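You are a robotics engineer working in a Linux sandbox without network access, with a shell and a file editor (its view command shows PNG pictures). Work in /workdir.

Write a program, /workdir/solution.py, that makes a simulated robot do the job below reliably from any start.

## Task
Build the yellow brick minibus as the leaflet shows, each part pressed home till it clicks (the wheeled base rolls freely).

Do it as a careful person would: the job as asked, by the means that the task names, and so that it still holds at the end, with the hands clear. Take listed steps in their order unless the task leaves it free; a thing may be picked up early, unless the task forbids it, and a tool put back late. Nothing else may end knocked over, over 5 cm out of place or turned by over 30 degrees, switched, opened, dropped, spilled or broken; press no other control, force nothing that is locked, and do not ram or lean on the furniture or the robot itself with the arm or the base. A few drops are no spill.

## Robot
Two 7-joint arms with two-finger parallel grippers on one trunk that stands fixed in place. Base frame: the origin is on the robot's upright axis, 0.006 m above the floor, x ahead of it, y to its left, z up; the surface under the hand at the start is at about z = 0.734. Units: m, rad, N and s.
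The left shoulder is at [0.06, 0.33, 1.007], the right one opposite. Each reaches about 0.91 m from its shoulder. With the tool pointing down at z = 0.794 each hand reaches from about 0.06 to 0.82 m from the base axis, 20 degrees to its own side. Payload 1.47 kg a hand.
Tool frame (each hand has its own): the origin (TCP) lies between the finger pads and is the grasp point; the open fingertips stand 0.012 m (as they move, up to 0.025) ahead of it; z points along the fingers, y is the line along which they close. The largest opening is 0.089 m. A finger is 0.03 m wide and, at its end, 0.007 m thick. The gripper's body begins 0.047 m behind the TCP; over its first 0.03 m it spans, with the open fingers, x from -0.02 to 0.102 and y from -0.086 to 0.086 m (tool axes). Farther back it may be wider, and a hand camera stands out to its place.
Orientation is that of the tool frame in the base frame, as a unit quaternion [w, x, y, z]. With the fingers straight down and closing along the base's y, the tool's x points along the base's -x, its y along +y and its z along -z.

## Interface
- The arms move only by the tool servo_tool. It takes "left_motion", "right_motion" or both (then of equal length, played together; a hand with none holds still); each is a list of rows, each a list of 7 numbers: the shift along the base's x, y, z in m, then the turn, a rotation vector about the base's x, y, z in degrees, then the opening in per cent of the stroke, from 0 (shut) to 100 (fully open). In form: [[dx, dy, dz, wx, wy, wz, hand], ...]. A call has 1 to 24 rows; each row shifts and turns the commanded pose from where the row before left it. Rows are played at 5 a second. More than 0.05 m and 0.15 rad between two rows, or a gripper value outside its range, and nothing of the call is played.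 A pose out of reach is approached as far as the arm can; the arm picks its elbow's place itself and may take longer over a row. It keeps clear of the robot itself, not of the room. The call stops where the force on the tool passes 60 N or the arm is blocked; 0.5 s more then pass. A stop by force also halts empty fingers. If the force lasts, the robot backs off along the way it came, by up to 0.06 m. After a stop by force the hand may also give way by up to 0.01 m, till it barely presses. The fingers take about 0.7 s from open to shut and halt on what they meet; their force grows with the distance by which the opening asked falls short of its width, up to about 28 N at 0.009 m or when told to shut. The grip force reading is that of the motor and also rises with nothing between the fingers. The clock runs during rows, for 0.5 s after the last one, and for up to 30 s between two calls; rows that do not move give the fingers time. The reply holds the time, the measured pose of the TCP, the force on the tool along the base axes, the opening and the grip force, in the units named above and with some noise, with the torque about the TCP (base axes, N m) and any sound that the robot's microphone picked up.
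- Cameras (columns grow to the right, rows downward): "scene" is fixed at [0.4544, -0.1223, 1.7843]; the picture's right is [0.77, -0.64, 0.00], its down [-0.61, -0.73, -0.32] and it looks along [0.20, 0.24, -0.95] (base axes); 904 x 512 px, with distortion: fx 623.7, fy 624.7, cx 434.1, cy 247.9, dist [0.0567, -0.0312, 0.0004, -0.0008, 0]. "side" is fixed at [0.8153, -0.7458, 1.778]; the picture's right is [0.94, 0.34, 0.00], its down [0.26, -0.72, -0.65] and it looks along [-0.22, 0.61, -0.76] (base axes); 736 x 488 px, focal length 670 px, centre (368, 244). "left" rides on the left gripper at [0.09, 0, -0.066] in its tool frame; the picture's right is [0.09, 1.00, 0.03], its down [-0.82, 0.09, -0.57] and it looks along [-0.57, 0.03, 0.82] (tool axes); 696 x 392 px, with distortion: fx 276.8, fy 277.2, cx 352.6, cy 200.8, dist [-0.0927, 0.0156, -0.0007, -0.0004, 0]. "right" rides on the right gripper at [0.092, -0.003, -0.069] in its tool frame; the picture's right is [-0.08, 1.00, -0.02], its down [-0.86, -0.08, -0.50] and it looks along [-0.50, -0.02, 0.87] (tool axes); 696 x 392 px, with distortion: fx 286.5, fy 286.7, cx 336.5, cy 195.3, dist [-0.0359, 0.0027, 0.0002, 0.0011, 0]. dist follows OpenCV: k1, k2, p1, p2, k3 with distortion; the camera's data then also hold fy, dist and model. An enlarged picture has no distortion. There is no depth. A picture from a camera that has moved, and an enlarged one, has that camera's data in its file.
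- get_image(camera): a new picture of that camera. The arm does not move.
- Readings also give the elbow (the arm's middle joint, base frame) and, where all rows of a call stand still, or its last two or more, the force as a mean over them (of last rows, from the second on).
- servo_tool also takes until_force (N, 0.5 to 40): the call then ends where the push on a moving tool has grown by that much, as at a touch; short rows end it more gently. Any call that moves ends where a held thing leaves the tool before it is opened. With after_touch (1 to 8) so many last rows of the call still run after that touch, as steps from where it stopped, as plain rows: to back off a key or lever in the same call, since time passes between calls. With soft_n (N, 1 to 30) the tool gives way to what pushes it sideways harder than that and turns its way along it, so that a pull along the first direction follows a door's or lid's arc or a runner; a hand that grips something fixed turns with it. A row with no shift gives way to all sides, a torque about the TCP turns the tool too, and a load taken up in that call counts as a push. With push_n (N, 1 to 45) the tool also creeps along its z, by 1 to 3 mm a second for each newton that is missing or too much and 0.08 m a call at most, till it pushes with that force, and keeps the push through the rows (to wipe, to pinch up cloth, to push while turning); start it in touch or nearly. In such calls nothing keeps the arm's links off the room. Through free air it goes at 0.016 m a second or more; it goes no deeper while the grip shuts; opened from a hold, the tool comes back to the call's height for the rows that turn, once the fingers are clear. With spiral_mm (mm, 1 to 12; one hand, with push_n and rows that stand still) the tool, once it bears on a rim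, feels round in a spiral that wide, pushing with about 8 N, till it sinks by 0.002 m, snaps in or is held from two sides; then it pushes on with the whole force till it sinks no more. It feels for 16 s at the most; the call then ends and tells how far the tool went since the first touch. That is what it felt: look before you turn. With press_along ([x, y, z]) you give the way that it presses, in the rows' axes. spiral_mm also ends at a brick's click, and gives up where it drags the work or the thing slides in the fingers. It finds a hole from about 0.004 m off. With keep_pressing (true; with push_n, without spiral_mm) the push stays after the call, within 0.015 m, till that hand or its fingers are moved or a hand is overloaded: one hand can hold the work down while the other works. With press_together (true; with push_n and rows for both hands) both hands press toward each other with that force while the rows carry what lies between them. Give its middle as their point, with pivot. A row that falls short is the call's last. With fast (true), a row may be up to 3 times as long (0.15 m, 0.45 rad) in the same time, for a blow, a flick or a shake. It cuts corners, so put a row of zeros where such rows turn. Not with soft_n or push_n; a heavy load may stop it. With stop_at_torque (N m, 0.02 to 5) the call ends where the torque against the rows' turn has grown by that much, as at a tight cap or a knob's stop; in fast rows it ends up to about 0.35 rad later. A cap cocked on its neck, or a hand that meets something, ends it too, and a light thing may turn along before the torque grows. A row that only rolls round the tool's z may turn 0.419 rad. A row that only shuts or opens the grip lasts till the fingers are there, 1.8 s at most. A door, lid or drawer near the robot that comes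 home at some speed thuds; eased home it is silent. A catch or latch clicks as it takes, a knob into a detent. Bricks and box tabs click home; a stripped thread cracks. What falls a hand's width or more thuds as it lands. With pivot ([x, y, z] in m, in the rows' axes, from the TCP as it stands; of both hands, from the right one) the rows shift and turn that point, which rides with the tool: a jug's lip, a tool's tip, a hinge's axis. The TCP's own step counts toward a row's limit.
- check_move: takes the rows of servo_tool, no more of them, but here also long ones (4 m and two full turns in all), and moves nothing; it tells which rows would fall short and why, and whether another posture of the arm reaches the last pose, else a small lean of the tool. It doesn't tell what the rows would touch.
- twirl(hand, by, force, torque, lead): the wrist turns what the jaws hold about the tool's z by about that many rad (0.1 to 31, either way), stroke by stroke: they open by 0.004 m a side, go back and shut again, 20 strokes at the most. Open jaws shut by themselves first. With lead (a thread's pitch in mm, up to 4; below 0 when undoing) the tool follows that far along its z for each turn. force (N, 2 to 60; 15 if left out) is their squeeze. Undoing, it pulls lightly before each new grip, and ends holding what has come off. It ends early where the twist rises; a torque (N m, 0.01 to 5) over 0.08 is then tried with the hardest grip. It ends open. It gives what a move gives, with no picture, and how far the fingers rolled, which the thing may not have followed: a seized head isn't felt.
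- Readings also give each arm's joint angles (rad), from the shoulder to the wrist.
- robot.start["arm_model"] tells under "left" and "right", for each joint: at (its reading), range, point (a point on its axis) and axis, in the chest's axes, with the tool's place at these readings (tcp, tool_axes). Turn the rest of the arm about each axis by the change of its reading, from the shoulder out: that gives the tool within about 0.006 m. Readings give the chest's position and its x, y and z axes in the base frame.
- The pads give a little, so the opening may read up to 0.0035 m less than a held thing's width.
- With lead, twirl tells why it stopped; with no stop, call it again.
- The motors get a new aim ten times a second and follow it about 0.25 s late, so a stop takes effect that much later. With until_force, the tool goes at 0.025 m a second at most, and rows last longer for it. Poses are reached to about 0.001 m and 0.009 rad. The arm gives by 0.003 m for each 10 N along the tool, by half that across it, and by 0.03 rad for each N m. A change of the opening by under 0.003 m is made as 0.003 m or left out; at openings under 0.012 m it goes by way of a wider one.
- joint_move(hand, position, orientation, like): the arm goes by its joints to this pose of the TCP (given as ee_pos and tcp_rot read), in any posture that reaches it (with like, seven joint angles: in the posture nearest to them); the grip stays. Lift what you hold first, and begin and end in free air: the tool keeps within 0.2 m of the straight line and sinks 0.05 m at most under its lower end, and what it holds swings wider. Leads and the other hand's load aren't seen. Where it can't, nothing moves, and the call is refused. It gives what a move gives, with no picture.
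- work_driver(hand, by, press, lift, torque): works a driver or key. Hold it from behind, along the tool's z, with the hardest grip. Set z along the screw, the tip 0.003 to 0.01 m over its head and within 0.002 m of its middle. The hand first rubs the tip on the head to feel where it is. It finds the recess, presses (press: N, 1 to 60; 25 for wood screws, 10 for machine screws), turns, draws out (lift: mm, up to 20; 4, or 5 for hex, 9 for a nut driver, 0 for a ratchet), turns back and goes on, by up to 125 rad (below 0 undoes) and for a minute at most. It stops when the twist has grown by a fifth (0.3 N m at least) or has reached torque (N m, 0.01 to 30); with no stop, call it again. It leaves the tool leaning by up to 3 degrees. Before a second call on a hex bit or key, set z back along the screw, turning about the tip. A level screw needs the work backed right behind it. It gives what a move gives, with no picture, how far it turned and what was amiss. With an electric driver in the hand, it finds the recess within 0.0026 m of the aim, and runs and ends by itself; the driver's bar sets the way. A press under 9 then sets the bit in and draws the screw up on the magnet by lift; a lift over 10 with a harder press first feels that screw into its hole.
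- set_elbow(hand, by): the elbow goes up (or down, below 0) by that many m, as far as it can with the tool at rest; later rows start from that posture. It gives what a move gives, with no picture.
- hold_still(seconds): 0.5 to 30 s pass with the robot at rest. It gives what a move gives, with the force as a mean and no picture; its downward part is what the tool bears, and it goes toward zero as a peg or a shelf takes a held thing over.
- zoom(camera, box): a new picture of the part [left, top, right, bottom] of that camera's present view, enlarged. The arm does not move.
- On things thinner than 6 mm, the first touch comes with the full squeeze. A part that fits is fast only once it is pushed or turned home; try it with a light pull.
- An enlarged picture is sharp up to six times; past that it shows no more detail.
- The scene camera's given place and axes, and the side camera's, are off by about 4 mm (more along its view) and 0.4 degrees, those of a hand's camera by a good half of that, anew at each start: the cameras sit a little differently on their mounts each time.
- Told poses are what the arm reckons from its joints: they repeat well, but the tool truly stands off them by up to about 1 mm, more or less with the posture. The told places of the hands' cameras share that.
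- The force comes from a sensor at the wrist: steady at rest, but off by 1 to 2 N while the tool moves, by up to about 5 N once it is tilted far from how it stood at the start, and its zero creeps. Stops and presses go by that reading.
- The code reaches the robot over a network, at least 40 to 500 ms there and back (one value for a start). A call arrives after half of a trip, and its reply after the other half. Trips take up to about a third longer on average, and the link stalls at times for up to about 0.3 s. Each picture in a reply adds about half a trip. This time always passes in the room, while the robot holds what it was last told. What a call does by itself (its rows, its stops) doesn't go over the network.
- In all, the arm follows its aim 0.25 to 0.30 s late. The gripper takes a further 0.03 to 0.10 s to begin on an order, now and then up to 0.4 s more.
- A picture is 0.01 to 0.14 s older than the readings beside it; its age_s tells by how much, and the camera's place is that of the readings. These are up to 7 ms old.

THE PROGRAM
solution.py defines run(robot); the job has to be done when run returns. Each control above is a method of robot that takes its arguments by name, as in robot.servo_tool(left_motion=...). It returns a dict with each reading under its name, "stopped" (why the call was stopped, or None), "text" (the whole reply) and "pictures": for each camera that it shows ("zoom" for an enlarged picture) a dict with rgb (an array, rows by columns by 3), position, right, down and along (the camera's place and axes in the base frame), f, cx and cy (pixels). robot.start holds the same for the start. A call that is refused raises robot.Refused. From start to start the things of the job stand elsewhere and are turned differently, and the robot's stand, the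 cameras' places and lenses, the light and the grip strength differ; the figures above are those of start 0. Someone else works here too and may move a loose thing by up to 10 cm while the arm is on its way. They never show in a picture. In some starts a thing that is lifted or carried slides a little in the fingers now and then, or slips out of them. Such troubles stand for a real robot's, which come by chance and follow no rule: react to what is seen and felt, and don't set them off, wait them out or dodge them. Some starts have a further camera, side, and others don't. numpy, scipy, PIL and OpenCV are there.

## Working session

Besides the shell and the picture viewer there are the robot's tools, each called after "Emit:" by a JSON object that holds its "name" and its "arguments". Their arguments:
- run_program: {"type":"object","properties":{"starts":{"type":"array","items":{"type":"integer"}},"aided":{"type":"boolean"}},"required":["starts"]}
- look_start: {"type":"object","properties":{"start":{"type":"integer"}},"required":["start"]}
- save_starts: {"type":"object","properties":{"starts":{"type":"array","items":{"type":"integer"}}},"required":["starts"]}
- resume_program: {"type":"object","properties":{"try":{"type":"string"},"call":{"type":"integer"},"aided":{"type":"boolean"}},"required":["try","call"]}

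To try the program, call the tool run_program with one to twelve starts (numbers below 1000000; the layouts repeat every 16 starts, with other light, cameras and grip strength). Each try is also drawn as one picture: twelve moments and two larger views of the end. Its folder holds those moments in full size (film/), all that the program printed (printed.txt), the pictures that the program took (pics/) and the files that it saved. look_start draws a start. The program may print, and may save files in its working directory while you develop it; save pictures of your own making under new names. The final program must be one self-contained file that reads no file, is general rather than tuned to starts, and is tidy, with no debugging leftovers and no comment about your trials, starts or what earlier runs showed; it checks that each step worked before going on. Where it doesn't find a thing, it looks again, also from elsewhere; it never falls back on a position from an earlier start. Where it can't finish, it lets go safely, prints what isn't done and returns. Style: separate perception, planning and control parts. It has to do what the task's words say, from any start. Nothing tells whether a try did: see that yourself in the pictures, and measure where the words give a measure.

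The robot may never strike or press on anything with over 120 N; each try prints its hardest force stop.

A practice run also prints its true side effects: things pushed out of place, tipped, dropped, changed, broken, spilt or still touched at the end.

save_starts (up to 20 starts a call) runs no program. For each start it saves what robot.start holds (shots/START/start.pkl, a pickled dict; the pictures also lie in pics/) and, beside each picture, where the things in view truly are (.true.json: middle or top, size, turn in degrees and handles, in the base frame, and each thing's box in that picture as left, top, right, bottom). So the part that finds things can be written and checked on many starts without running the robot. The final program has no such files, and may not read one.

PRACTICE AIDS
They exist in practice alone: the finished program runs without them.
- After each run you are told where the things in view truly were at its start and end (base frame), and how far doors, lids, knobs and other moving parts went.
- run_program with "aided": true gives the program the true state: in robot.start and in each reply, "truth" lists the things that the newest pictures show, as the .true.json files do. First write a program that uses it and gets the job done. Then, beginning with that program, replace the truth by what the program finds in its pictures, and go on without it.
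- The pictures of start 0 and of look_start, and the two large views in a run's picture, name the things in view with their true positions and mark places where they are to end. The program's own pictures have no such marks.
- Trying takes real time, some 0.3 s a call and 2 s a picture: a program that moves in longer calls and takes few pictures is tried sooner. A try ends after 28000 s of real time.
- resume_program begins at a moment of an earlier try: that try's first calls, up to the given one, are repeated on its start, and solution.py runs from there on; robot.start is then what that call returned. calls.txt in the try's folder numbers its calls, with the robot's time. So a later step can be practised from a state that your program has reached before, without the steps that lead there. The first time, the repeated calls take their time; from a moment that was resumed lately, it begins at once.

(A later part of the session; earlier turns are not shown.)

```bash
cd /workdir && for d in runs/02[1378]_* runs/029_* runs/03*; do c=$(grep -o "heard: [^']*" $d/printed.txt | grep -o click | wc -l); p=$(grep -o "heard: [^']*" $d/printed.txt | grep -o pop | wc -l); [ $((c-p)) != 12 ] && echo $d $c $p $(grep -c "is built" $d/printed.txt); done; for x in "027_start57 345 365" "028_start65 338 366" "029_start69 530 556"; do set -- $x; echo == $1; awk -v a=$2 -v b=$3 '$1>=a && $1<=b' runs/$1/printed.txt | grep -v "detect\|close\|pick" | cut -c1-130 | tr -s ' '; done
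```

```text
runs/023_start46 3 0 0
runs/027_start54 6 0 0
runs/027_start60 7 0 0
runs/028_start66 11 0 1
runs/029_start70 11 0 0
runs/029_start72 11 1 0
runs/031_start85 14 3 1
== 027_start57
347 558 sight q 0.61 0.68 off [ 0.75 -0.19 38.65][-0.2 -0.5 0.1] dheld [-0.29 0.09 -0.73][-0. 0.2 -0.3] bus [462.5 6. 7
351 561 sight q 0.61 0.65 off [-0.19 0.99 6.42][-0.1 0.1 -0.5] dheld [ 0.01 -0.6 0.7 ][0. 0.1 0.2] bus [462.6 6.3 762.
353 563 sight q 0.62 0.65 off [ 0.08 -1.07 3.69][-0.3 -0.2 0.1] dheld [ 0.43 0.37 -0.73][-0. -0. -0.1] bus [462.4 5.9 7
353 563 PRESS 28
354 564 press [-1.4 -0.8 -4. -0.2 0.1 -0. ] [-0.4 -0.2 -0.3 0.1 0.4 0.4] [ 0.4 0.7 7. -0.02 0.03 -0.11]
355 565 ! ['heard: pop, click'] None
355 565 press [-0.9 -0.6 -4. -0.2 -0. -0.4] [-0.5 0.1 -1.3 0. 0. -0.2] [ 0.2 0.4 11.1 -0.02 0.08 -0.06]
356 566 ! ['heard: pop, click'] None
356 566 press [-0.9 -0.9 -4. -0.2 0.2 0.1] [-0.7 -1.7 -8. -0.2 0.2 -0.2] [ 0.4 0.5 8.8 0.02 -0.28 -0.01]
357 567 press [ 3.5 0.7 5.6 0.6 -0.4 -0. ] [-0.6 -1.8 -8. -0.2 0.2 -0.2] [-1.7 0.5 0.6 -0.04 -0.13 -0.08]
358 567 sight q 0.58 0.67 off [-0.42 0.02 -0.15][ 0.8 -0.4 -0. ] dheld [-2.96 -0.61 3.45][1. 0.3 0.3] bus [462.7 4.4 762.
362 571 SEATED q 0.69 0.70 [-0.32 -0.09 -0.3 ][ 0.5 -0.4 0. ] bus [462.5 4.1 762.6] h91.2 t0.2 white roof brick
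365 580 PRESS 34
== 028_start65
338 544 sight q 0.67 0.67 off [ 0.58 -0.19 3.34][ 0.4 -0.1 -0.2] dheld [-0.01 -0.03 -0.23][0. 0.1 0. ] bus [448. -8.6 767.
338 544 PRESS 28.0
339 546 press [-1.5 1.1 -4. 0.2 0.2 0. ] [-0.3 0.6 -0.1 -0.1 0.1 -0.1] [-2.2 0.2 10.6 0.12 -0.07 -0.01]
340 547 press [-2. 0.7 -4. 0.3 0. 0.1] [-0.3 0.2 -0.4 0.2 -0. -0. ] [ 1. -0.1 14.4 0.1 0.1 0. ]
341 548 press [-0.7 0.9 -4. 0.1 0.3 -0. ] [-0.4 0.3 -1.6 -0. -0.3 -0. ] [ 0.3 -0.1 18.8 0.02 0.02 0.02]
342 549 press [-0.9 0.8 -4. 0.2 0.4 0. ] [-0.1 0.9 -5.3 0.3 0. 0.2] [ 2.2 -0.1 17.8 -0.05 -0.02 0. ]
343 550 press [-0.3 0.4 -4. -0.1 0.2 -0.1] [-0.1 1.6 -8.8 0.2 0.3 0.1] [ 1.8 0.1 18.8 -0.02 -0.07 -0.04]
344 551 press [ 5.4 -2.9 13.1 -0.3 -1.4 -0.1] [-1.1 1.5 -8.7 0.2 0.1 0.2] [ 0.4 -0.3 0.7 0.02 -0.07 -0.01]
345 551 sight q 0.68 0.68 off [ 0.61 -1.19 3.46][ 0.1 0.9 -0.1] dheld [-1.76 0.82 -0.39][-0.3 -1.1 -0.2] bus [448.1 -6.5 7
347 552 sight q 0.66 0.63 off [-0.04 0.26 7.3 ][-0.2 0.3 -0.1] dheld [-0.23 0.54 -0.18][-0.1 0.1 -0. ] bus [448. -6.5 7
349 554 sight q 0.68 0.67 off [-0.04 0.5 3.46][ 0.4 -0.2 -0.1] dheld [ 0.21 -0.38 0.07][ 0.1 -0.2 0.1] bus [448. -6.9 7
349 554 PRESS 28.0
350 556 press [-1. 1.1 -4. 0.2 0.1 -0. ] [ 0.3 0.7 -0.3 0.4 -0.3 -0.1] [ 0.1 0. 9. 0.04 -0.12 -0.05]
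351 556 ! ['heard: pop'] None
351 556 press [-1.5 0.6 -4. -0.1 0.3 0.1] [ 0.2 0.2 -0.7 0.2 -0.5 0.2] [ 0. 0.1 14.5 0.09 -0.23 -0.13]
352 557 press [-1.4 1. -4. 0.1 0.4 -0.2] [ 0.2 0.3 -2.4 -0.1 -0.5 -0.3] [ 1.1 -0.1 15.9 0.05 -0.17 -0.15]
353 558 ! ['heard: click, pop'] None
353 558 press [-1. 0.8 -4. 0.3 0.4 0.2] [ -2.3 3.3 -11.8 0.5 0.7 0.1] [ 3.4 -0.2 11.7 -0.02 -0.12 -0.04]
354 560 ! ['heard: pop'] None
354 560 press [ 3.4 -0.8 6.4 -0.3 -0.8 0. ] [ -2. 3.8 -12. 0.4 0.6 0.2] [-0.4 0.2 0.6 0. -0.02 0. ]
355 560 sight q 0.54 0.62 off [ 0.19 -0.52 0.93][ 1.7 0.2 -0.7] dheld [-3.88 1.69 1.68][ 1.1 -0.3 0.8] bus [447.4 -3.4 7
359 564 SEATED q 0.77 0.70 [-0.36 -1.29 -0.3 ][ 0.3 0. -0. ] bus [447.8 -3.2 767.6] h-89.9 t0.2 white roof brick
362 573 PRESS 34
363 574 press [-1.3 1.1 -4. 0.1 0.2 0. ] [-0.6 1.2 0. -0.2 -0.3 0. ] [ 1.4 -0.1 5.8 0.02 0.02 -0.01]
364 575 ! ['heard: click, click, click'] None
364 575 press [-0.3 0.2 -4. 0.3 0.5 -0. ] [ 0.6 -0.4 -0.5 0. -0.3 0.1] [ 1.5 -0.3 10.8 0.03 0.03 0.01]
365 576 press [ 2.1 -1.7 7.5 -0.5 -1. 0.1] [-0.6 0.1 -0.4 0. -0.3 0.1] [ 0.2 0.2 1. -0.02 0.03 0. ]
== 029_start69
534 955 took w 63.6 err [-0.05 -0.09 -0.92][ 0.34 -0.24 0.33] F [ 0. 0. -0.4]
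537 960 sight q 0.65 0.70 off [ 1.52 0.61 37.73][0. 0.3 0.3] dheld [-0.22 -0.23 0.14][0. 0. 0.2] bus [413.9 89.1 776.5] 
540 963 sight q 0.62 0.67 off [0.27 0.28 7.51][-0.1 -0.4 0.1] dheld [0.38 0.17 0.06][ 0.1 -0.1 0.1] bus [413.8 89.1 776.2] 
542 964 sight q 0.62 0.69 off [ 0.35 -0.2 3.95][ 0. 0.3 -0.4] dheld [-0.39 -0.06 0.07][-0.1 0.1 -0.1] bus [414. 89. 776
542 964 PRESS 28.0
543 965 press [-1.2 0.9 -4. 0.1 0.2 0. ] [ 0. 0.4 -0.1 0. 0. 0. ] [-1.4 -0.1 11.2 -0.03 -0.32 0.01]
544 966 press [-2. 0.6 -4. 0.1 -0. 0. ] [ 0.1 0.3 -0.1 0.2 -0.2 -0. ] [ 1.5 0.7 19.6 0.13 0.09 -0.01]
545 967 ! ['heard: pop'] None
545 967 press [-0.9 1. -4. 0. 0.4 -0. ] [ 0.2 -0.6 -0.2 -0.1 -0.2 0.5] [ 1.6 -0.2 25.1 0.28 0.32 -0.01]
546 968 press [-0.1 0.7 -1.7 0.2 0.5 -0.3] [ 1.5 -1.4 -0.5 0.3 -0.8 -0.2] [-3.4 0.1 31.5 0.19 -0.61 0.01]
547 969 ! ['heard: pop'] None
547 969 press [ 6.3 -6.2 15.8 0.1 -2.1 -0.4] [ 0.7 -2.7 -0.1 0.6 -0.6 -0.2] [-0.4 0. -0.1 0. -0.02 0.01]
548 969 sight q 0.61 0.66 off [0.46 0.56 4.05][ 1.1 1.5 -0.6] dheld [ 2.58 -0.61 0.05][ 1.1 -1.2 0.3] bus [414.1 86.7 775.
550 970 sight q 0.60 0.62 off [0.52 1.18 7.37][ 0.3 0. -0.1] dheld [ 0.27 -0.18 -0.36][ 0. -0. -0.] bus [414. 87.1 776. ] 
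552 972 sight q 0.62 0.61 off [-0.71 0.42 3.96][ 0.2 -0. -0.1] dheld [-0.37 -0.03 -0.01][0.1 0. 0. ] bus [414.1 86.3 776.
553 973 ! ['heard: click'] None
555 974 sight q 0.61 0.61 off [ 0.88 -0.49 7.13][ 0.1 0. -0.1] dheld [ 0.38 -0.18 -0.15][ 0.1 -0. 0. ] bus [414.1 86.6 7
```

```bash
cd /workdir && grep -E "STEP|heard|SETBACK" runs/028_start66/printed.txt | cut -c1-50 | tr -s ' ' | tr '\n' ';'; echo; awk '$1>=440 && $1<=500' runs/028_start66/printed.txt | grep -v "detect\|close" | cut -c1-150 | tr -s ' '; awk '$1>=322 && $1<=335' runs/031_start85/printed.txt | grep -v "detect\|close" | cut -c1-150 | tr -s ' '
```

```text
 59 110 STEP 0 right floor brick; 96 192 ! ['heard: click'] None;100 196 STEP 1 left floor brick;135 246 ! ['heard: click'] None;139 250 STEP 2 white floor brick;165 289 ! ['heard: click'] None;170 294 STEP 3 bonnet;295 463 STEP 4 rear window;318 499 ! ['heard: click'] None;327 511 STEP 5 right side window;352 547 ! ['heard: click'] None;357 553 STEP 6 left side window;375 584 ! ['heard: click'] None;380 590 STEP 7 windscreen;399 622 ! ['heard: click'] None;404 627 STEP 8 rear roof brick;433 674 ! ['heard: click'] None;442 687 STEP 9 white roof brick;462 724 ! ['heard: click'] None;467 729 STEP 10 front roof brick;485 759 ! ['heard: click'] None;490 764 STEP 11 roof light;514 813 ! ['heard: click'] None;
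442 687 STEP 9 white roof brick
442 687 pick left cost 6.0 direct True w 64 open 74 at [611.6 552. 755.8] h6.2 t0.0 grasp [ 0. 7. 13.9] h-90.0 t0.0
446 696 pick left cost 5.9 direct True w 64 open 82 at [611. 552.7 755. ] h6.0 t0.0 grasp [ 0. 7. 13.9] h-90.0 t0.0
450 706 took w 64.0 err [ 0.04 -0.25 -0.71][-0.07 -0.25 0.43] F [ 0.2 -0.1 -0.4]
454 715 sight q 0.63 0.75 off [ 3.02 -0.34 38.35][-0.2 0.5 0. ] dheld [ 0.57 -0.21 -0.69][-0. 0.2 -0.1] bus [445.8 54.4 773.1] h-89.2 t0.1 F 
457 718 sight q 0.56 0.70 off [0.18 0.27 7.77][-0.2 0.5 -0.1] dheld [-0.49 0.11 0.22][ 0. -0.1 0.1] bus [446. 53.2 773.3] h-89.2 t0.8 F [ 0
459 720 sight q 0.60 0.71 off [ 0.35 -0. 3.1 ][ 0.4 -0.4 -0.1] dheld [ 0.45 -0.12 0.08][-0.1 -0.2 -0. ] bus [445.8 55. 772.8] h-89.2 t0.3 F 
459 720 PRESS 27.24004733966243
460 722 press [-1.6 1. -4. 0.1 0.2 0. ] [ 0. 0.4 -0.4 -0.3 -0. -0. ] [ 1.6 -0.1 7.4 0.09 0.02 0.03]
461 723 press [-0.7 0.6 -4. 0.4 0.2 0. ] [-0.2 0.3 -1.5 -0.2 0.1 -0. ] [-0.1 -0.2 12.9 0.09 -0.05 0.02]
462 724 ! ['heard: click'] None
462 724 press [-1.3 0.7 -4. 0.3 0.1 0. ] [ 0. 0.6 -3.2 0.3 0.2 0. ] [ 0.1 0. 15.4 0.11 -0.03 -0.09]
463 725 press [ 4. -1.8 10.3 -0.3 -0.9 -0.1] [-0.5 1. -3.1 0.4 -0.1 0. ] [ 0. -0.2 1.6 0.13 0.12 0.02]
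467 729 SEATED q 0.69 0.79 [ 0.34 -0.08 -0.32][0.3 0.1 0.1] bus [440.1 57.7 773. ] h-89.6 t0.2 white roof brick
467 729 STEP 10 front roof brick
467 729 pick left cost 1.9 direct True w 64 open 74 at [522.6 360.4 759.7] h64.5 t0.0 grasp [ -0. -14. 16.9] h-90.0 t0.0
470 736 pick left cost 2.0 direct True w 64 open 74 at [523.6 360. 759.2] h63.9 t0.0 grasp [ -0. -14. 20.4] h-90.0 t0.0
474 744 took w 63.7 err [ 0.27 0.36 -0.2 ][0.08 0.33 0.34] F [ 0. 0.3 -0.1]
477 750 sight q 0.67 0.72 off [ 1.98 -0.04 38.03][-0.3 -0.5 -0.2] dheld [-0.67 -0.03 0.21][-0.1 0.2 0.3] bus [440.4 57.5 772.5] h-89.7 t0.2 F 
480 754 sight q 0.67 0.73 off [0.38 0.47 8.46][-0. 0.1 -0.2] dheld [ 0.66 0.57 -0.3 ][0. 0.1 0.1] bus [440.1 57.4 772.4] h-89.7 t0.3 F [ 0.2 
482 755 sight q 0.67 0.74 off [0.05 0.06 3.22][ 0.1 0.2 -0. ] dheld [-0.07 -0.27 -0.14][0. 0.1 0.1] bus [439.9 57.4 772.5] h-89.9 t0.2 F [-0.1 
482 755 PRESS 28.0
483 757 press [-1.4 1.2 -4. 0.1 0.1 -0. ] [-0.1 0.1 -0.1 -0.2 -0.2 -0. ] [-0.7 0.2 9.2 0.03 -0.02 -0.03]
484 758 press [-1.5 1.1 -4. 0.2 0.3 -0. ] [-0.2 -0.3 -0.5 -0.2 -0.2 0.2] [ 1.2 0. 14.5 0.08 -0.05 -0.12]
485 759 ! ['heard: click'] None
485 759 press [-0.7 1.3 -4. 0.3 0.3 -0.2] [ 0.1 1.2 -3.6 -0.1 0.1 0.2] [ 0.1 0.2 16.6 0.01 -0.21 -0.13]
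486 760 press [ 3.7 -2.7 10.4 -0.6 -0.8 0.2] [-0.4 1.3 -3.5 -0. -0. 0.2] [ 1.4 0. 0.4 -0.01 -0.12 -0.01]
490 764 SEATED q 0.71 0.76 [-0.47 0.03 -0.43][-0.1 0.6 0.2] bus [439.9 58.1 772.9] h-90.0 t0.3 front roof brick
490 764 STEP 11 roof light
490 764 pick right cost 6.7 direct True w 32 open 38 at [ 608.3 -216.7 759.7] h0.1 t0.0 grasp [ 1.7 4.1 31.4] h-112.5 t14.0
494 774 pick right cost 6.0 direct True w 32 open 36 at [ 608.7 -216.7 760.2] h0.2 t0.0 grasp [ 0. 0. 28.5] h22.5 t0.0
496 781 pick right cost 6.4 direct True w 32 open 38 at [ 608.4 -216.9 759.9] h0.2 t0.0 grasp [ 1.7 4.1 31.4] h-112.5 t14.0
322 498 took w 63.6 err [0.69 0. 0.07][ 0.18 0.07 -0.08] F [0.4 0.3 0.2]
325 502 sight q 0.60 0.68 off [ 3.27 -0.13 36.2 ][-0.3 0.4 -0.2] dheld [-0.1 -0.09 2.2 ][-0.1 0.2 -0.5] bus [415.4 88.1 776.6] h-90.2 t0.4 F 
328 506 sight q 0.58 0.78 off [0.48 0.32 7.83][ 0.2 -0.2 -0.2] dheld [-0.92 0.04 -0.45][ 0.3 -0.2 0.3] bus [415.3 87.7 776.7] h-90.3 t0.3 F [-0
330 507 sight q 0.60 0.75 off [0.81 0.34 4.16][-0.2 0.4 -0.3] dheld [ 0.18 -0.26 -0.06][ 0. -0.1 0. ] bus [415.2 89.3 776.7] h-90.3 t0.3 F [-0
333 510 sight q 0.58 0.78 off [-0.02 -1.16 7.22][-0.3 -0.2 -0.1] dheld [ 0.15 0.17 -0.18][ 0. 0.1 -0.1] bus [415.4 90. 776.8] h-90.4 t0.3 F 
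335 512 sight q 0.61 0.79 off [0.15 0.39 3.39][ 0.3 -0.1 -0. ] dheld [-0.19 0.15 0.06][ 0. -0. 0.1] bus [415.2 89.9 776.7] h-90.4 t0.2 F [-0
335 512 PRESS 28.0
```

```bash
cd /workdir && awk '$1>=170 && $1<=295' runs/028_start66/printed.txt | grep -v "detect\|close" | cut -c1-140 | tr -s ' ' | head -75
```

```text
170 294 SEATED q 0.76 0.80 [0.05 0.07 0.36][ 0. -0.5 -0.1] bus [447.6 57.7 773.3] h-89.2 t0.3 white floor brick
170 294 STEP 3 bonnet
170 294 pick right cost 7.3 direct True w 64 open 82 at [ 783.1 -140.8 759.8] h-101.4 t0.0 grasp [ 0. 1.2 21.5] h90.0 t26.0
172 300 pick right cost 7.3 direct True w 64 open 82 at [ 782.6 -142.8 760.6] h-101.4 t0.0 grasp [ 0. 1.2 21.5] h90.0 t26.0
176 309 took w 63.7 err [ 0.32 -0.05 0.1 ][-0.05 0.15 -0.02] F [-0.2 -0.1 -0.2]
179 315 sight q 0.63 0.61 off [ 2.03 -0.39 38.28][ 0.4 -0.5 -0.3] dheld [-1.23 -0.16 -0.13][-0.2 0.6 0.4] bus [447.3 58.3 773. ] h-89
182 318 sight q 0.68 0.69 off [0.9 0.24 6.85][-0.5 0.1 0.4] dheld [ 0.89 -0.95 0.15][0.1 0.1 0.1] bus [447.7 58.2 772.9] h-89.3 t0.
184 320 sight q 0.68 0.74 off [0.08 0.02 3.13][0.1 0.4 0.1] dheld [0.14 1.22 0.55][-0.2 -0.2 -0.2] bus [447.1 58.3 773. ] h-89.5 t0.3 F
184 320 PRESS 29.408569896575532
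185 321 press [-1.2 -1.1 -4. -0.2 0.2 -0. ] [ 0. -0.1 -0.3 -0.3 0.1 -0.1] [-0.2 -0.1 10.3 0.04 -0.01 -0.06]
186 322 press [-1.3 -1.1 -4. 0.1 0.1 0. ] [-0.1 0. -0.4 -0.1 -0.1 -0.1] [ 1. -0.1 14.9 0.02 0.05 0.01]
187 323 press [-0.8 -1.1 -4. -0.1 0.3 0.1] [-0.1 0. -0.5 0.1 -0.1 0.1] [-1.5 -0.2 22.7 0.05 0. -0.19]
188 324 press [-1.8 -1.2 -4. -0.3 0.2 -0.2] [-0.4 -1.1 -4.7 0.3 -0.3 -0. ] [ 1.6 0.1 20.8 0.05 -0.22 -0.05]
189 325 press [-0.3 -0.3 -4. -0.4 0.3 -0. ] [ 0. -2.8 -9.7 -0.5 0.1 -0.1] [ 2.8 -0.5 19.2 -0.01 0.05 0. ]
190 327 press [ 6.5 2.8 12.7 0.7 -1.1 -0.2] [ 0.5 -2.2 -9. -0.5 0.1 -0.3] [ 0.3 0.2 -1.1 -0.09 0.04 -0.02]
191 327 sight q 0.68 0.71 off [ 0.12 -0.06 1.59][-2.1 -0. 0. ] dheld [ 1.63 -0.98 1.58][-1.8 0.6 -1.1] bus [447.6 56.1 773.7] h-89
195 332 SEATED q 0.73 0.74 [0.25 0.06 2.09][-1.7 0. -0.1] bus [447.5 56. 772.6] h-89.4 t0.2 bonnet
198 341 PRESS 54
199 342 press [-1.3 -1. -4. -0.2 0.2 -0. ] [ 0.2 -0.7 -0.3 0.2 -0.2 -0.1] [ 0.8 -0.2 5.8 0.03 0.02 -0.01]
200 343 press [-1.1 -0.7 -4. -0.3 0.4 0.1] [ 0.3 0. -0.1 -0.1 0.3 -0. ] [ 0. -0.2 11.6 0.01 0.07 0. ]
201 344 press [-1.5 -1.2 -4. -0.1 -0. 0. ] [ 0.2 0.2 -0.1 -0. 0.1 -0.1] [ 0.6 -0.4 17. 0.02 0.18 0. ]
202 345 press [-1.1 -1.4 -4. -0.1 0.2 0.1] [-0.5 -0.5 -1.3 0.1 0. -0.1] [ 1.1 0. 21.2 -0.06 0.17 0.02]
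203 346 press [-0.4 -0.8 -4. -0.3 0.3 0.1] [-0.3 0.1 -1.3 0.1 0.3 -0.1] [-1.2 0. 27.7 -0.08 0.19 -0.03]
204 347 press [-1.5 -1.2 -4. -0.3 0. 0.1] [-0.8 0.1 -2.3 -0.1 -0.1 -0.1] [-0.5 0.2 32.1 -0.1 0.16 0. ]
205 348 press [-0.9 -1.1 -4. -0.1 0.4 0.1] [-0.7 1.2 -2.2 -0.1 -0. 0.1] [-1.7 0.1 37.7 -0.09 0.13 0.02]
206 348 press [-1.5 -1.9 -4. -0.1 0.2 -0.1] [-0.7 -0.4 -2.3 -0.1 -0. 0.1] [-1.6 0. 42.8 -0.1 0.15 -0.01]
207 349 press [-1.4 -0.8 -4. -0.1 0.2 -0.1] [-0.6 0.8 -2.5 0.2 -0.1 0.2] [-1.7 0.1 48.5 -0.12 0.23 -0.05]
208 351 press [-1.3 -1.4 -3.3 -0.4 0.3 -0.2] [-0.6 0.1 -2.5 -0. 0.1 -0. ] [-2.3 -0.2 52.9 -0.09 0.12 -0.06]
209 353 press [11.5 11.7 36.8 2. -2.1 -0. ] [-0.9 0.3 -2.2 -0.1 0.1 -0. ] [-0.4 -0.1 2.8 0.02 0.04 0.01]
212 356 SEATED q 0.72 0.76 [0.01 0.34 0.59][-0. -1. -0.1] bus [447.3 55.3 773. ] h-89.4 t0.4 bonnet
215 361 PRESS 54
216 362 press [-1.1 -1.2 -4. -0.1 0.2 0. ] [ 0.1 0. -0.1 -0.3 0.1 -0. ] [-0.4 -0.4 6.1 0.07 0.09 0.02]
217 363 press [-1.5 -1.3 -4. 0.1 0.1 0. ] [ 0.1 -0.4 -0.1 0.1 0.1 0.1] [ 0. -0.6 11.4 0.08 0.12 0.01]
218 364 press [-1.3 -1.1 -4. -0.2 0.2 -0.1] [ 0. -0.3 -0.1 0.3 0. 0.1] [ 0. -0.4 16.5 0.05 0.13 0.01]
219 365 press [-1.3 -1.1 -4. -0.4 0.3 -0.1] [ 0. 0.4 -0.1 0.2 -0.1 -0.2] [ 1.4 0.1 21.8 -0.02 0.14 0.06]
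220 366 press [-0.7 -1.4 -4. -0.3 0.4 0.2] [ 0.2 -0.3 -0.2 0.1 0.2 0. ] [-1. -0.4 28.2 0.05 0.08 0. ]
221 367 press [-1.8 -1.1 -4. -0.2 0.1 -0. ] [ 0.1 -0.1 -0.2 0.2 0.1 0. ] [ 0.5 -0.4 33.7 0.06 0.21 0.01]
222 368 press [-1.1 -1.2 -4. -0.3 0.2 0. ] [ 0.1 0.3 -0.2 -0.2 0.1 -0. ] [-0.8 -0.5 40.1 0.08 0.23 0. ]
223 369 press [-1.7 -1.5 -4. 0.1 0.2 0. ] [ 0.1 0.4 -0.3 0.1 0. 0. ] [-0.7 -0.3 45.5 0.05 0.22 -0.03]
224 370 press [-1.6 -1.5 -4. -0.2 0.3 -0. ] [ 0.1 0.1 -0.3 0.6 0. 0. ] [ 1.1 -0.3 50.2 0.04 0.2 0. ]
225 371 press [-0.3 -0.8 -2.3 -0.5 0.2 -0. ] [ 0. -0.2 -0.4 -0. 0.2 0. ] [-0.3 -0.2 53.9 0.05 0.18 -0.03]
226 372 press [12.4 12. 37.9 2. -2. -0. ] [ 0.1 -0.5 -0.2 -0.2 0.2 -0. ] [ 0.4 -0.3 2.3 0.05 0.03 0.01]
229 375 SEATED q 0.72 0.76 [-0.04 0.35 0.54][-0. -0.9 -0.1] bus [447.4 54.9 773. ] h-89.4 t0.4 bonnet
233 383 SEATED q 0.85 0.76 [0.08 0.13 0.54][-0.1 -0.9 -0.1] bus [447.1 54.4 772.4] h-89.9 t0.4 bonnet
236 390 PRESS 54
237 391 press [-1.3 0.8 -4. 0.2 0.2 0. ] [-0.1 -0.1 -0.1 -0.2 -0.3 -0. ] [-0.4 -0.1 6.5 -0.01 0.04 0.01]
238 392 press [-1.4 1.1 -4. 0.3 0.4 0. ] [ 0.1 0. -0.2 -0.2 0.1 0.1] [ 0. -0.3 12.3 0.02 0.11 0.01]
239 393 press [-1.4 0.9 -4. 0.3 0.2 -0.1] [ 0.3 -1. -0.2 -0.1 0.2 0.1] [-1. -0.3 19. -0.01 0.06 0.02]
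240 394 press [-1.9 1.6 -4. 0.2 0. -0.1] [ 0.1 -0.1 -0.3 -0.2 -0. 0.1] [-0.2 -0.2 25. -0.01 0.11 -0.01]
241 395 press [-1.5 1. -4. 0.3 0.3 -0.1] [ 0. -0.4 -0.3 0.1 -0.3 -0.5] [ 1.3 -0.5 30.5 0.01 0.12 0.01]
242 396 press [-0.8 1.1 -4. 0.1 0.5 0.3] [ 0.3 -1. -0.3 -0.1 0.2 -0.2] [-0.7 -0.3 36.8 -0.04 0.11 -0.14]
243 397 press [-1.8 1.6 -4. 0.2 0.1 0.1] [ 0.2 -0.2 -0.4 0. -0.1 0. ] [ 0.3 -0.1 42.7 -0.07 0.17 -0.12]
244 398 press [-1.3 1.2 -4. 0.1 0.4 -0.1] [ 0.3 -0.7 -0.5 -0.1 -0. -0. ] [-0.9 -0.3 49.5 -0.05 0.18 0.06]
245 398 press [-1.5 1.1 -2.7 0.2 0.2 0. ] [ 0.4 0.2 -0.5 -0. 0.2 -0. ] [ 0. -0.1 52.7 -0.04 0.1 0.05]
246 400 press [ 13.2 -10.3 34.2 -1.9 -2.1 -0.1] [ 0. 0.8 -0.3 -0.2 0.1 -0. ] [-0.8 -0.1 0.9 0.01 0. -0.01]
249 404 SEATED q 0.71 0.75 [0.04 0.05 0.24][-0. -0. -0.1] bus [447.1 54.4 772.3] h-89.8 t0.4 white floor brick
252 410 PRESS 54
253 411 press [-1.4 1. -4. 0.2 0.2 -0. ] [ 0.1 0.4 0. -0. 0.2 -0.1] [ 0. -0.1 6. 0.06 -0.03 -0.01]
254 412 press [-1.4 0.7 -4. 0.2 0. 0.1] [-0.1 0. 0. 0. -0.1 0. ] [ 0.2 -0.1 11.6 0.04 0.02 0. ]
255 413 press [-1.2 1. -4. 0.2 0.3 -0. ] [-0.1 -0.2 -0.1 -0.1 -0.1 -0.1] [-0.8 -0.2 19.1 0.05 0.07 -0.02]
256 414 press [-1.6 1.1 -4. 0.3 0.3 0.1] [ 0.1 -0.9 -0.2 0. -0. -0.1] [-0.9 0. 24.7 -0.02 0.07 -0.01]
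257 415 press [-1.8 1.6 -4. 0.1 0.2 0.1] [ 0.1 0.4 -0.2 -0.1 -0.1 -0.1] [-0.8 0.1 31.2 0.04 0.1 0. ]
258 416 press [-1.7 0.8 -4. 0.2 0.3 0.1] [ 0. -0.4 -0.4 0. -0.2 0.1] [-0.2 -0.1 37.1 0.03 0.14 -0.1 ]
259 417 press [-1.4 1.3 -4. 0.2 0.4 -0.1] [ 0.1 -0.1 -0.5 0.1 0. 0.1] [-0.4 0.2 43.4 0. 0.05 0.01]
260 418 press [-1.6 1.2 -4. 0.1 0.2 -0.1] [ 0.1 -0.5 -0.5 0.1 -0.1 0. ] [-0.6 -0.1 50.2 0.04 0.19 0.04]
261 419 press [-1.1 0.9 -2.3 0. 0.3 0. ] [ 0.1 -0.4 -0.5 0.1 0. 0. ] [-0.5 0.2 53.1 0.03 0.07 0.02]
262 420 press [13.4 -9.9 33.8 -1.3 -2.3 -0.1] [ 0.3 0.1 -0.1 0.2 0.1 0. ] [-0.5 0.1 0.5 0. 0. -0.01]
265 424 SEATED q 0.73 0.76 [0.18 0.12 0.26][ 0.3 0. -0.1] bus [447.4 54.4 772.3] h-89.9 t0.4 left floor brick
268 430 PRESS 54
269 431 press [-1.2 1. -4. 0.1 0.2 -0. ] [-0.1 -0.4 -0.1 -0.1 -0.2 -0.7] [-2.3 0.4 7.7 -0.09 0.05 0. ]
270 432 press [-2.3 1.3 -4. 0.1 0.4 0.5] [-0.1 -0.2 -0.1 -0.1 -0.1 -0.1] [-0.5 0.2 13.1 -0.08 0.04 -0.07]
271 433 press [-1.6 1.1 -4. 0.2 0.3 0. ] [-0.1 0.1 -0.1 -0.2 -0.2 -0.1] [-1.4 0.1 20.2 -0.07 0.09 -0.04]
272 434 press [-2. 0.8 -4. 0.2 0.4 0.1] [-0.1 0.2 -0.2 -0.1 -0.2 -0.1] [-0.6 0.1 25.7 -0.05 0.05 0.01]
273 435 press [-1.6 0.8 -4. 0.2 0.4 0.1] [ 0. -0.2 -0.3 0. -0.2 0.1] [ 1.2 0.1 31. -0.12 0.02 0. ]
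274 436 press [-0.9 1.1 -4. 0.1 0.4 -0.1] [ 0.1 -0.4 -0.3 -0. 0.1 0.2] [-0.1 0. 38. -0.06 0.13 0.04]
```

```bash
cd /workdir && wc -l dev/p*.py && cat dev/p7_job.py
```

```text
   383 dev/p1_model.py
   314 dev/p2_see.py
   180 dev/p3_table.py
   502 dev/p4_plan.py
   200 dev/p5_ctl.py
   259 dev/p6_job.py
   284 dev/p7_job.py
  2122 total
# ======================================================================================
# The job
# ======================================================================================

ATTEMPTS = 7
NUDGES = 0.6 * MM * np.array([0 * X, 0 * X, 0 * X, X, Y, -X, -Y, 0 * X])
CAUGHT = 3.6 * MM       # over its seat: a part that stands lower has the studs in its mouth
FLUSH = 1.8 * MM


class Builder(Workshop):
    """Goes through the leaflet."""

    def __init__(self, robot):
        super().__init__(robot)
        self.prepared = False

    # ---- one step

    def brace(self, arm):
        """Holds the front of the bus down with shut fingers."""
        world = self.world
        self.helper, arm.opening = arm, 0
        self.travel(arm, raised(plan_brace(world, arm.shoulder), 0.025))
        self.see_bus(arm.look_at(apply(world.bus, 1.1 * bus_shape(world.built).points)), arm.screens)
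        goal = plan_brace(world, arm.shoulder)
        arm.move(raised(goal, 8 * MM), 0.01)
        if not arm.feel(raised(goal, -6 * MM)) or abs(arm.tool[2, 3] - goal[2, 3]) > 5 * MM:
            raise Setback("the fingers did not come to rest on the bus")
        arm.play([arm.stroke(2.5 * MM)] * 2)

    def end_brace(self):
        helper, self.helper = self.helper, None
        if helper:
            helper.relax()
            helper.move(raised(helper.tool, 0.03), 0.01)
            self.park(helper)

    def sight(self, arm, step, slack=0.3):
        """Measures the held part and the bus in one picture; gives the part's offset from its seat."""
        world, tool = self.world, arm.tool
        guess, seat = tool @ arm.load.pose, world.bus @ step.seat
        points = shape_of(step.kind).points
        picture = arm.look_at(np.vstack([apply(guess, 1.3 * points), apply(seat, 1.3 * points),
                                         around(seat[:3, 3] - step.kind.half[2] * Z, 0.03 + 0.03 * slack, 0.005)]))
        part, quality = follow_held(picture, step.kind, guess, tool, arm.screens + bodies(world.built, world.bus))
        if quality < FAINT_MATCH:
            raise Setback(f"the {step.kind.name} does not show in the hand")
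        arm.load.pose = inverse(tool) @ part
        self.see_bus(picture, arm.screens + [solid.moved(part) for solid in bulk_of(step.kind)], slack)
        return seat_offset(step, world.bus, part)

    def set_on(self, arm, step):
        """Sets the held part on so that the studs enter it, and presses it as hard as the hold allows.

        A part that stays on top of the studs is lifted and aimed anew: rubbing it would only roll the base.
        """
        world, clicks = self.world, self.link.clicks + 1

        def seating():
            plan = plan_seating(world, step, arm.shoulder, inverse(arm.load.pose), round(arm.width, 3), 0.7 * MM)
            if plan.cost > 3 * REGRASP_COST:
                raise Setback(f"the {step.kind.name} sits badly in the fingers")
            return plan

        def goal(shift):
            return world.bus @ pose(shift) @ seat @ inverse(arm.load.pose)

        seat, sidestep = seating().seat, plan_sidestep(step, world.built)
        foot = (world.bus @ seat)[2, 3] - step.kind.half[2]
        clear = max(0.0, world.skyline(world.bus[:3, 3], world.bus[:3, 3]) - foot) + 0.015
        self.carry(arm, world.bus @ pose(sidestep + clear * Z) @ seat)
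        if tips_bus(step):
            self.brace(self.other(arm))
        if length(self.sight(arm, step, 1.0)[:2] - sidestep[:2]) > 1.5 * MM:
            seating()
            arm.move(goal(sidestep + (clear - 4 * MM) * Z))
        if arm.feel(goal(sidestep + (STUD_HEIGHT + 5 * MM) * Z), 4, 5 * MM):
            raise Setback(f"the {step.kind.name} met something on its way down")
        for number, nudge in enumerate(NUDGES):
            force = seating().force
            arm.move(goal(nudge + (STUD_HEIGHT + 3 * MM) * Z))
            bus_came_along = self.sight(arm, step)[2] < CAUGHT
            arm.alight(goal(nudge + (CAUGHT - 0.4 * MM - 4 * MM * bus_came_along) * Z))
            *aside, height = self.sight(arm, step)[:3]
            in_line = length(aside) < (0.58 + 0.12 * number) * MM and height < STUD_HEIGHT + 0.3 * MM * number
            if in_line or height < CAUGHT - 0.6 * MM or bus_came_along:
                part = arm.tool @ arm.load.pose
                arm.press(apply(world.bus, np.minimum(bearing_point(step), [AXLE - 4 * MM, 1, 1])), force, clicks)
                arm.load.pose = inverse(arm.tool) @ part
                deep_enough = FLUSH if force > 0.8 * STUD_FORCE * len(bearing_studs(step)) else CAUGHT
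                if self.link.clicks >= clicks or min(height, self.sight(arm, step)[2]) < deep_enough:
                    arm.let_go(RELEASE_GAP)
                    return
            else:
                arm.relax()
        arm.move(goal(sidestep + clear * Z), 5 * MM)
        raise Setback(f"the {step.kind.name} does not find its studs")

    def inspect(self, arm, steps):
        """Looks at the bus with the hand as it stands; gives what shows at the seats of these steps."""
        world = self.world
        new = tuple(step for step in steps if step not in world.built)
        if arm.opening < STROKE:
            arm.grip(STROKE)
        picture = arm.look_at(apply(world.bus, 1.1 * bus_shape(world.built + new).points))
        self.see_bus(picture, arm.screens + bodies(new, raised(world.bus, STUD_HEIGHT)))
        return [track_seated(picture, step, world.built, world.bus, arm.screens) for step in steps]

    def press_home(self, arm, step):
        """Presses with the shut fingers on a part that stands on its studs, till it clicks."""
        world, clicks = self.world, self.link.clicks + 1
        arm.grip(0)
        if tips_bus(step) and not self.helper:
            self.travel(arm, raised(plan_thumb(world, step, arm.shoulder), 0.03))
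            self.brace(self.other(arm))
        goal = plan_thumb(world, step, arm.shoulder)
        self.travel(arm, raised(goal, 0.012))
        if not arm.feel(raised(goal, -4 * MM)):
            raise Setback(f"the fingers missed the {step.kind.name}")
        arm.press(apply(arm.tool, fingertip(0) * Z), 14 + 5 * len(bearing_studs(step)), clicks)
        arm.move(raised(arm.tool, 0.04), 0.015)

    def finish(self, arm, step):
        """Sees to it that a part that was set on has clicked and sits flush; tells whether it does."""
        world = self.world
        for presses in range(4):
            if presses:
                self.press_home(arm, step)
            part, = self.inspect(arm, [step])
            if part.quality < FAINT_MATCH:
                raise Setback(f"the {step.kind.name} is not on its studs")
            offset = seat_offset(step, world.bus, part.pose)
            if length(offset[:2]) > (1.2 if offset[2] > CAUGHT - 0.4 * MM else 2.5) * MM:
                break
            if offset[2] < FLUSH and (self.link.clicks > len(world.built) or presses >= 2):
                world.built += (step,)
                return True
        world.loose.append(part)
        return False

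    def view_step(self, step, angle=0.0):
        """Brings a hand that can press on this step's part over the bus; gives its arm."""
        sides = [side for side in self.arms if is_at_rear(self.world, self.shoulders[side]) or not tips_bus(step)]
        return self.view(apply(self.world.bus, step.seat[2, 3] * Z), 0.2, angle, sides)

    def build_next(self):
        """Does the leaflet's next step; its part may stand on its studs already."""
        world = self.world
        step = world.steps_left()[0]
        for thing in world.in_the_way():
            if thing.kind is step.kind and length(seat_offset(step, world.bus, thing.pose)[:3]) < 5 * MM:
                world.loose.remove(thing)
                self.finish(self.view_step(step), step)
                self.end_brace()
        for _ in range(3):
            if step not in world.built:
                arm = self.fetch(step)
                self.set_on(arm, step)
                self.finish(arm, step)
                self.end_brace()
        if step not in world.built:
            raise Setback(f"the {step.kind.name} does not go home")
        print(f"The {step.title} is on.")

    def make_fast(self):
        """Presses the uppermost parts again if one of them was heard to pop out."""
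        world = self.world
        for step in reversed(uppermost(world.built)):
            if self.link.clicks < len(world.built):
                arm = self.view_step(step)
                if self.inspect(arm, [step])[0].quality < FAINT_MATCH:
                    raise Setback(f"the {step.title} has come off")
                self.press_home(arm, step)
                self.end_brace()
        self.link.clicks = len(world.built)

    def check_bus(self):
        """Looks the bus over from two sides: for a part that stands on its studs, and for one that has come off."""
        world = self.world
        steps = uppermost(world.built) + world.steps_left()[:1]
        parts = {}
        for angle in (-45 * DEG, 45 * DEG):
            for step, part in zip(steps, self.inspect(self.view_step(steps[-1], angle), steps)):
                if step not in parts or part.quality > parts[step].quality:
                    parts[step] = Thing(step.kind, inverse(world.bus) @ part.pose, part.quality)
        standing = [step for step in world.steps_left()[:1] if parts[step].quality > CLEAR_MATCH]
        for step in uppermost(world.built + tuple(standing)):
            part = parts[step]
            gap = length(seat_offset(step, np.eye(4), part.pose)[:3]) if part.quality > FAINT_MATCH else np.inf
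            unexplained = self.link.clicks < len(world.built) or not world.steps_left()
            if step in world.built and gap > FLUSH and unexplained:
                world.built = tuple(other for other in world.built if other is not step)
                self.link.clicks = len(world.built)
            if step not in world.built and part.quality > FAIR_MATCH:
                world.note([Thing(step.kind, world.bus @ part.pose)])

    # ---- the whole

    def free_hands(self):
        """Leaves a held part on its studs or else puts it down, and takes both hands off the bus."""
        world = self.world
        for arm, step in itertools.product(self.arms.values(), world.steps_left()[:1]):
            if arm.load and length(seat_offset(step, world.bus, arm.tool @ arm.load.pose)[:3]) < 6 * MM:
                arm.let_go(RELEASE_GAP)
        self.end_brace()
        for arm in self.arms.values():
            if arm.last_load and not arm.load and arm.width > PITCH:
                self.reclaim(arm)
            if arm.load:
                self.set_aside(arm, next((step for step in world.steps_left()[:1] if step.kind is arm.load.kind), None))

    def regroup(self, attempt):
        """Frees the hands and looks at everything anew, each time from another side."""
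        near = min((arm.tool[:3, 3] for arm in self.arms.values()), key=lambda place: place[2])
        self.free_hands()
        self.survey(thoroughly=self.prepared)
        if self.prepared:
            self.check_bus()
            self.search(near, (0, 70, -70)[(attempt - 1) % 3] * DEG)

    def persist(self, task, *arguments):
        """Does a task, regrouping after each setback, be it in the room or in making sense of a picture."""
        for attempt in range(ATTEMPTS):
            try:
                if attempt:
                    self.regroup(attempt)
                return task(*arguments)
            except Exception as setback:
                print(f"Setback: {setback}.")
        raise Setback("too many setbacks in a row")

    def place_base(self):
        self.set_aside(self.take(self.approach([Thing(BASE, self.world.bus)], None)))

    def choose_rear(self):
        """The bare base has two like ends; the rear is the one beside the arm that fetches the rear window."""
        world = self.world
        kind = next(step.kind for step in LEAFLET if tips_bus(step))
        pick = None if world.built else plan_pick(world, [t for t in world.loose if t.kind is kind], self.shoulders)
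        if pick and not is_at_rear(world, self.shoulders[pick.side]):
            world.bus = world.bus @ BASE.likenesses[1]

    def advance(self):
        """Builds the next step; with the last one on, looks the bus over."""
        if not self.world.in_the_way():
            self.make_fast()
        if self.world.steps_left():
            self.build_next()
        if not self.world.steps_left():
            self.make_fast()
            self.check_bus()

    def work(self):
        self.persist(self.survey)
        self.persist(self.place_base)
        for arm in sorted(self.arms.values(), key=lambda arm: arm.parked):
            self.persist(self.calibrate, arm)
        self.persist(self.align_scene)
        self.persist(self.survey)
        self.persist(self.choose_rear)
        self.prepared = True
        for _ in range(2 * len(LEAFLET)):
            if self.world.steps_left():
                self.persist(self.advance)

    def withdraw(self):
        """Lets go of what is held and takes the hands clear."""
        for task in [self.free_hands] + [partial(self.park, arm) for arm in self.arms.values()]:
            try:
                task()
            except Exception as setback:
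                print(f"Setback: {setback}.")


def run(robot):
    builder = Builder(robot)
    try:
        builder.work()
    except Setback as setback:
        print(f"Giving up: {setback}.")
    builder.withdraw()
    left = [step.title for step in builder.world.steps_left()]
    print(f"Not done: {', '.join(left)}." if left else "The minibus is built.")
```

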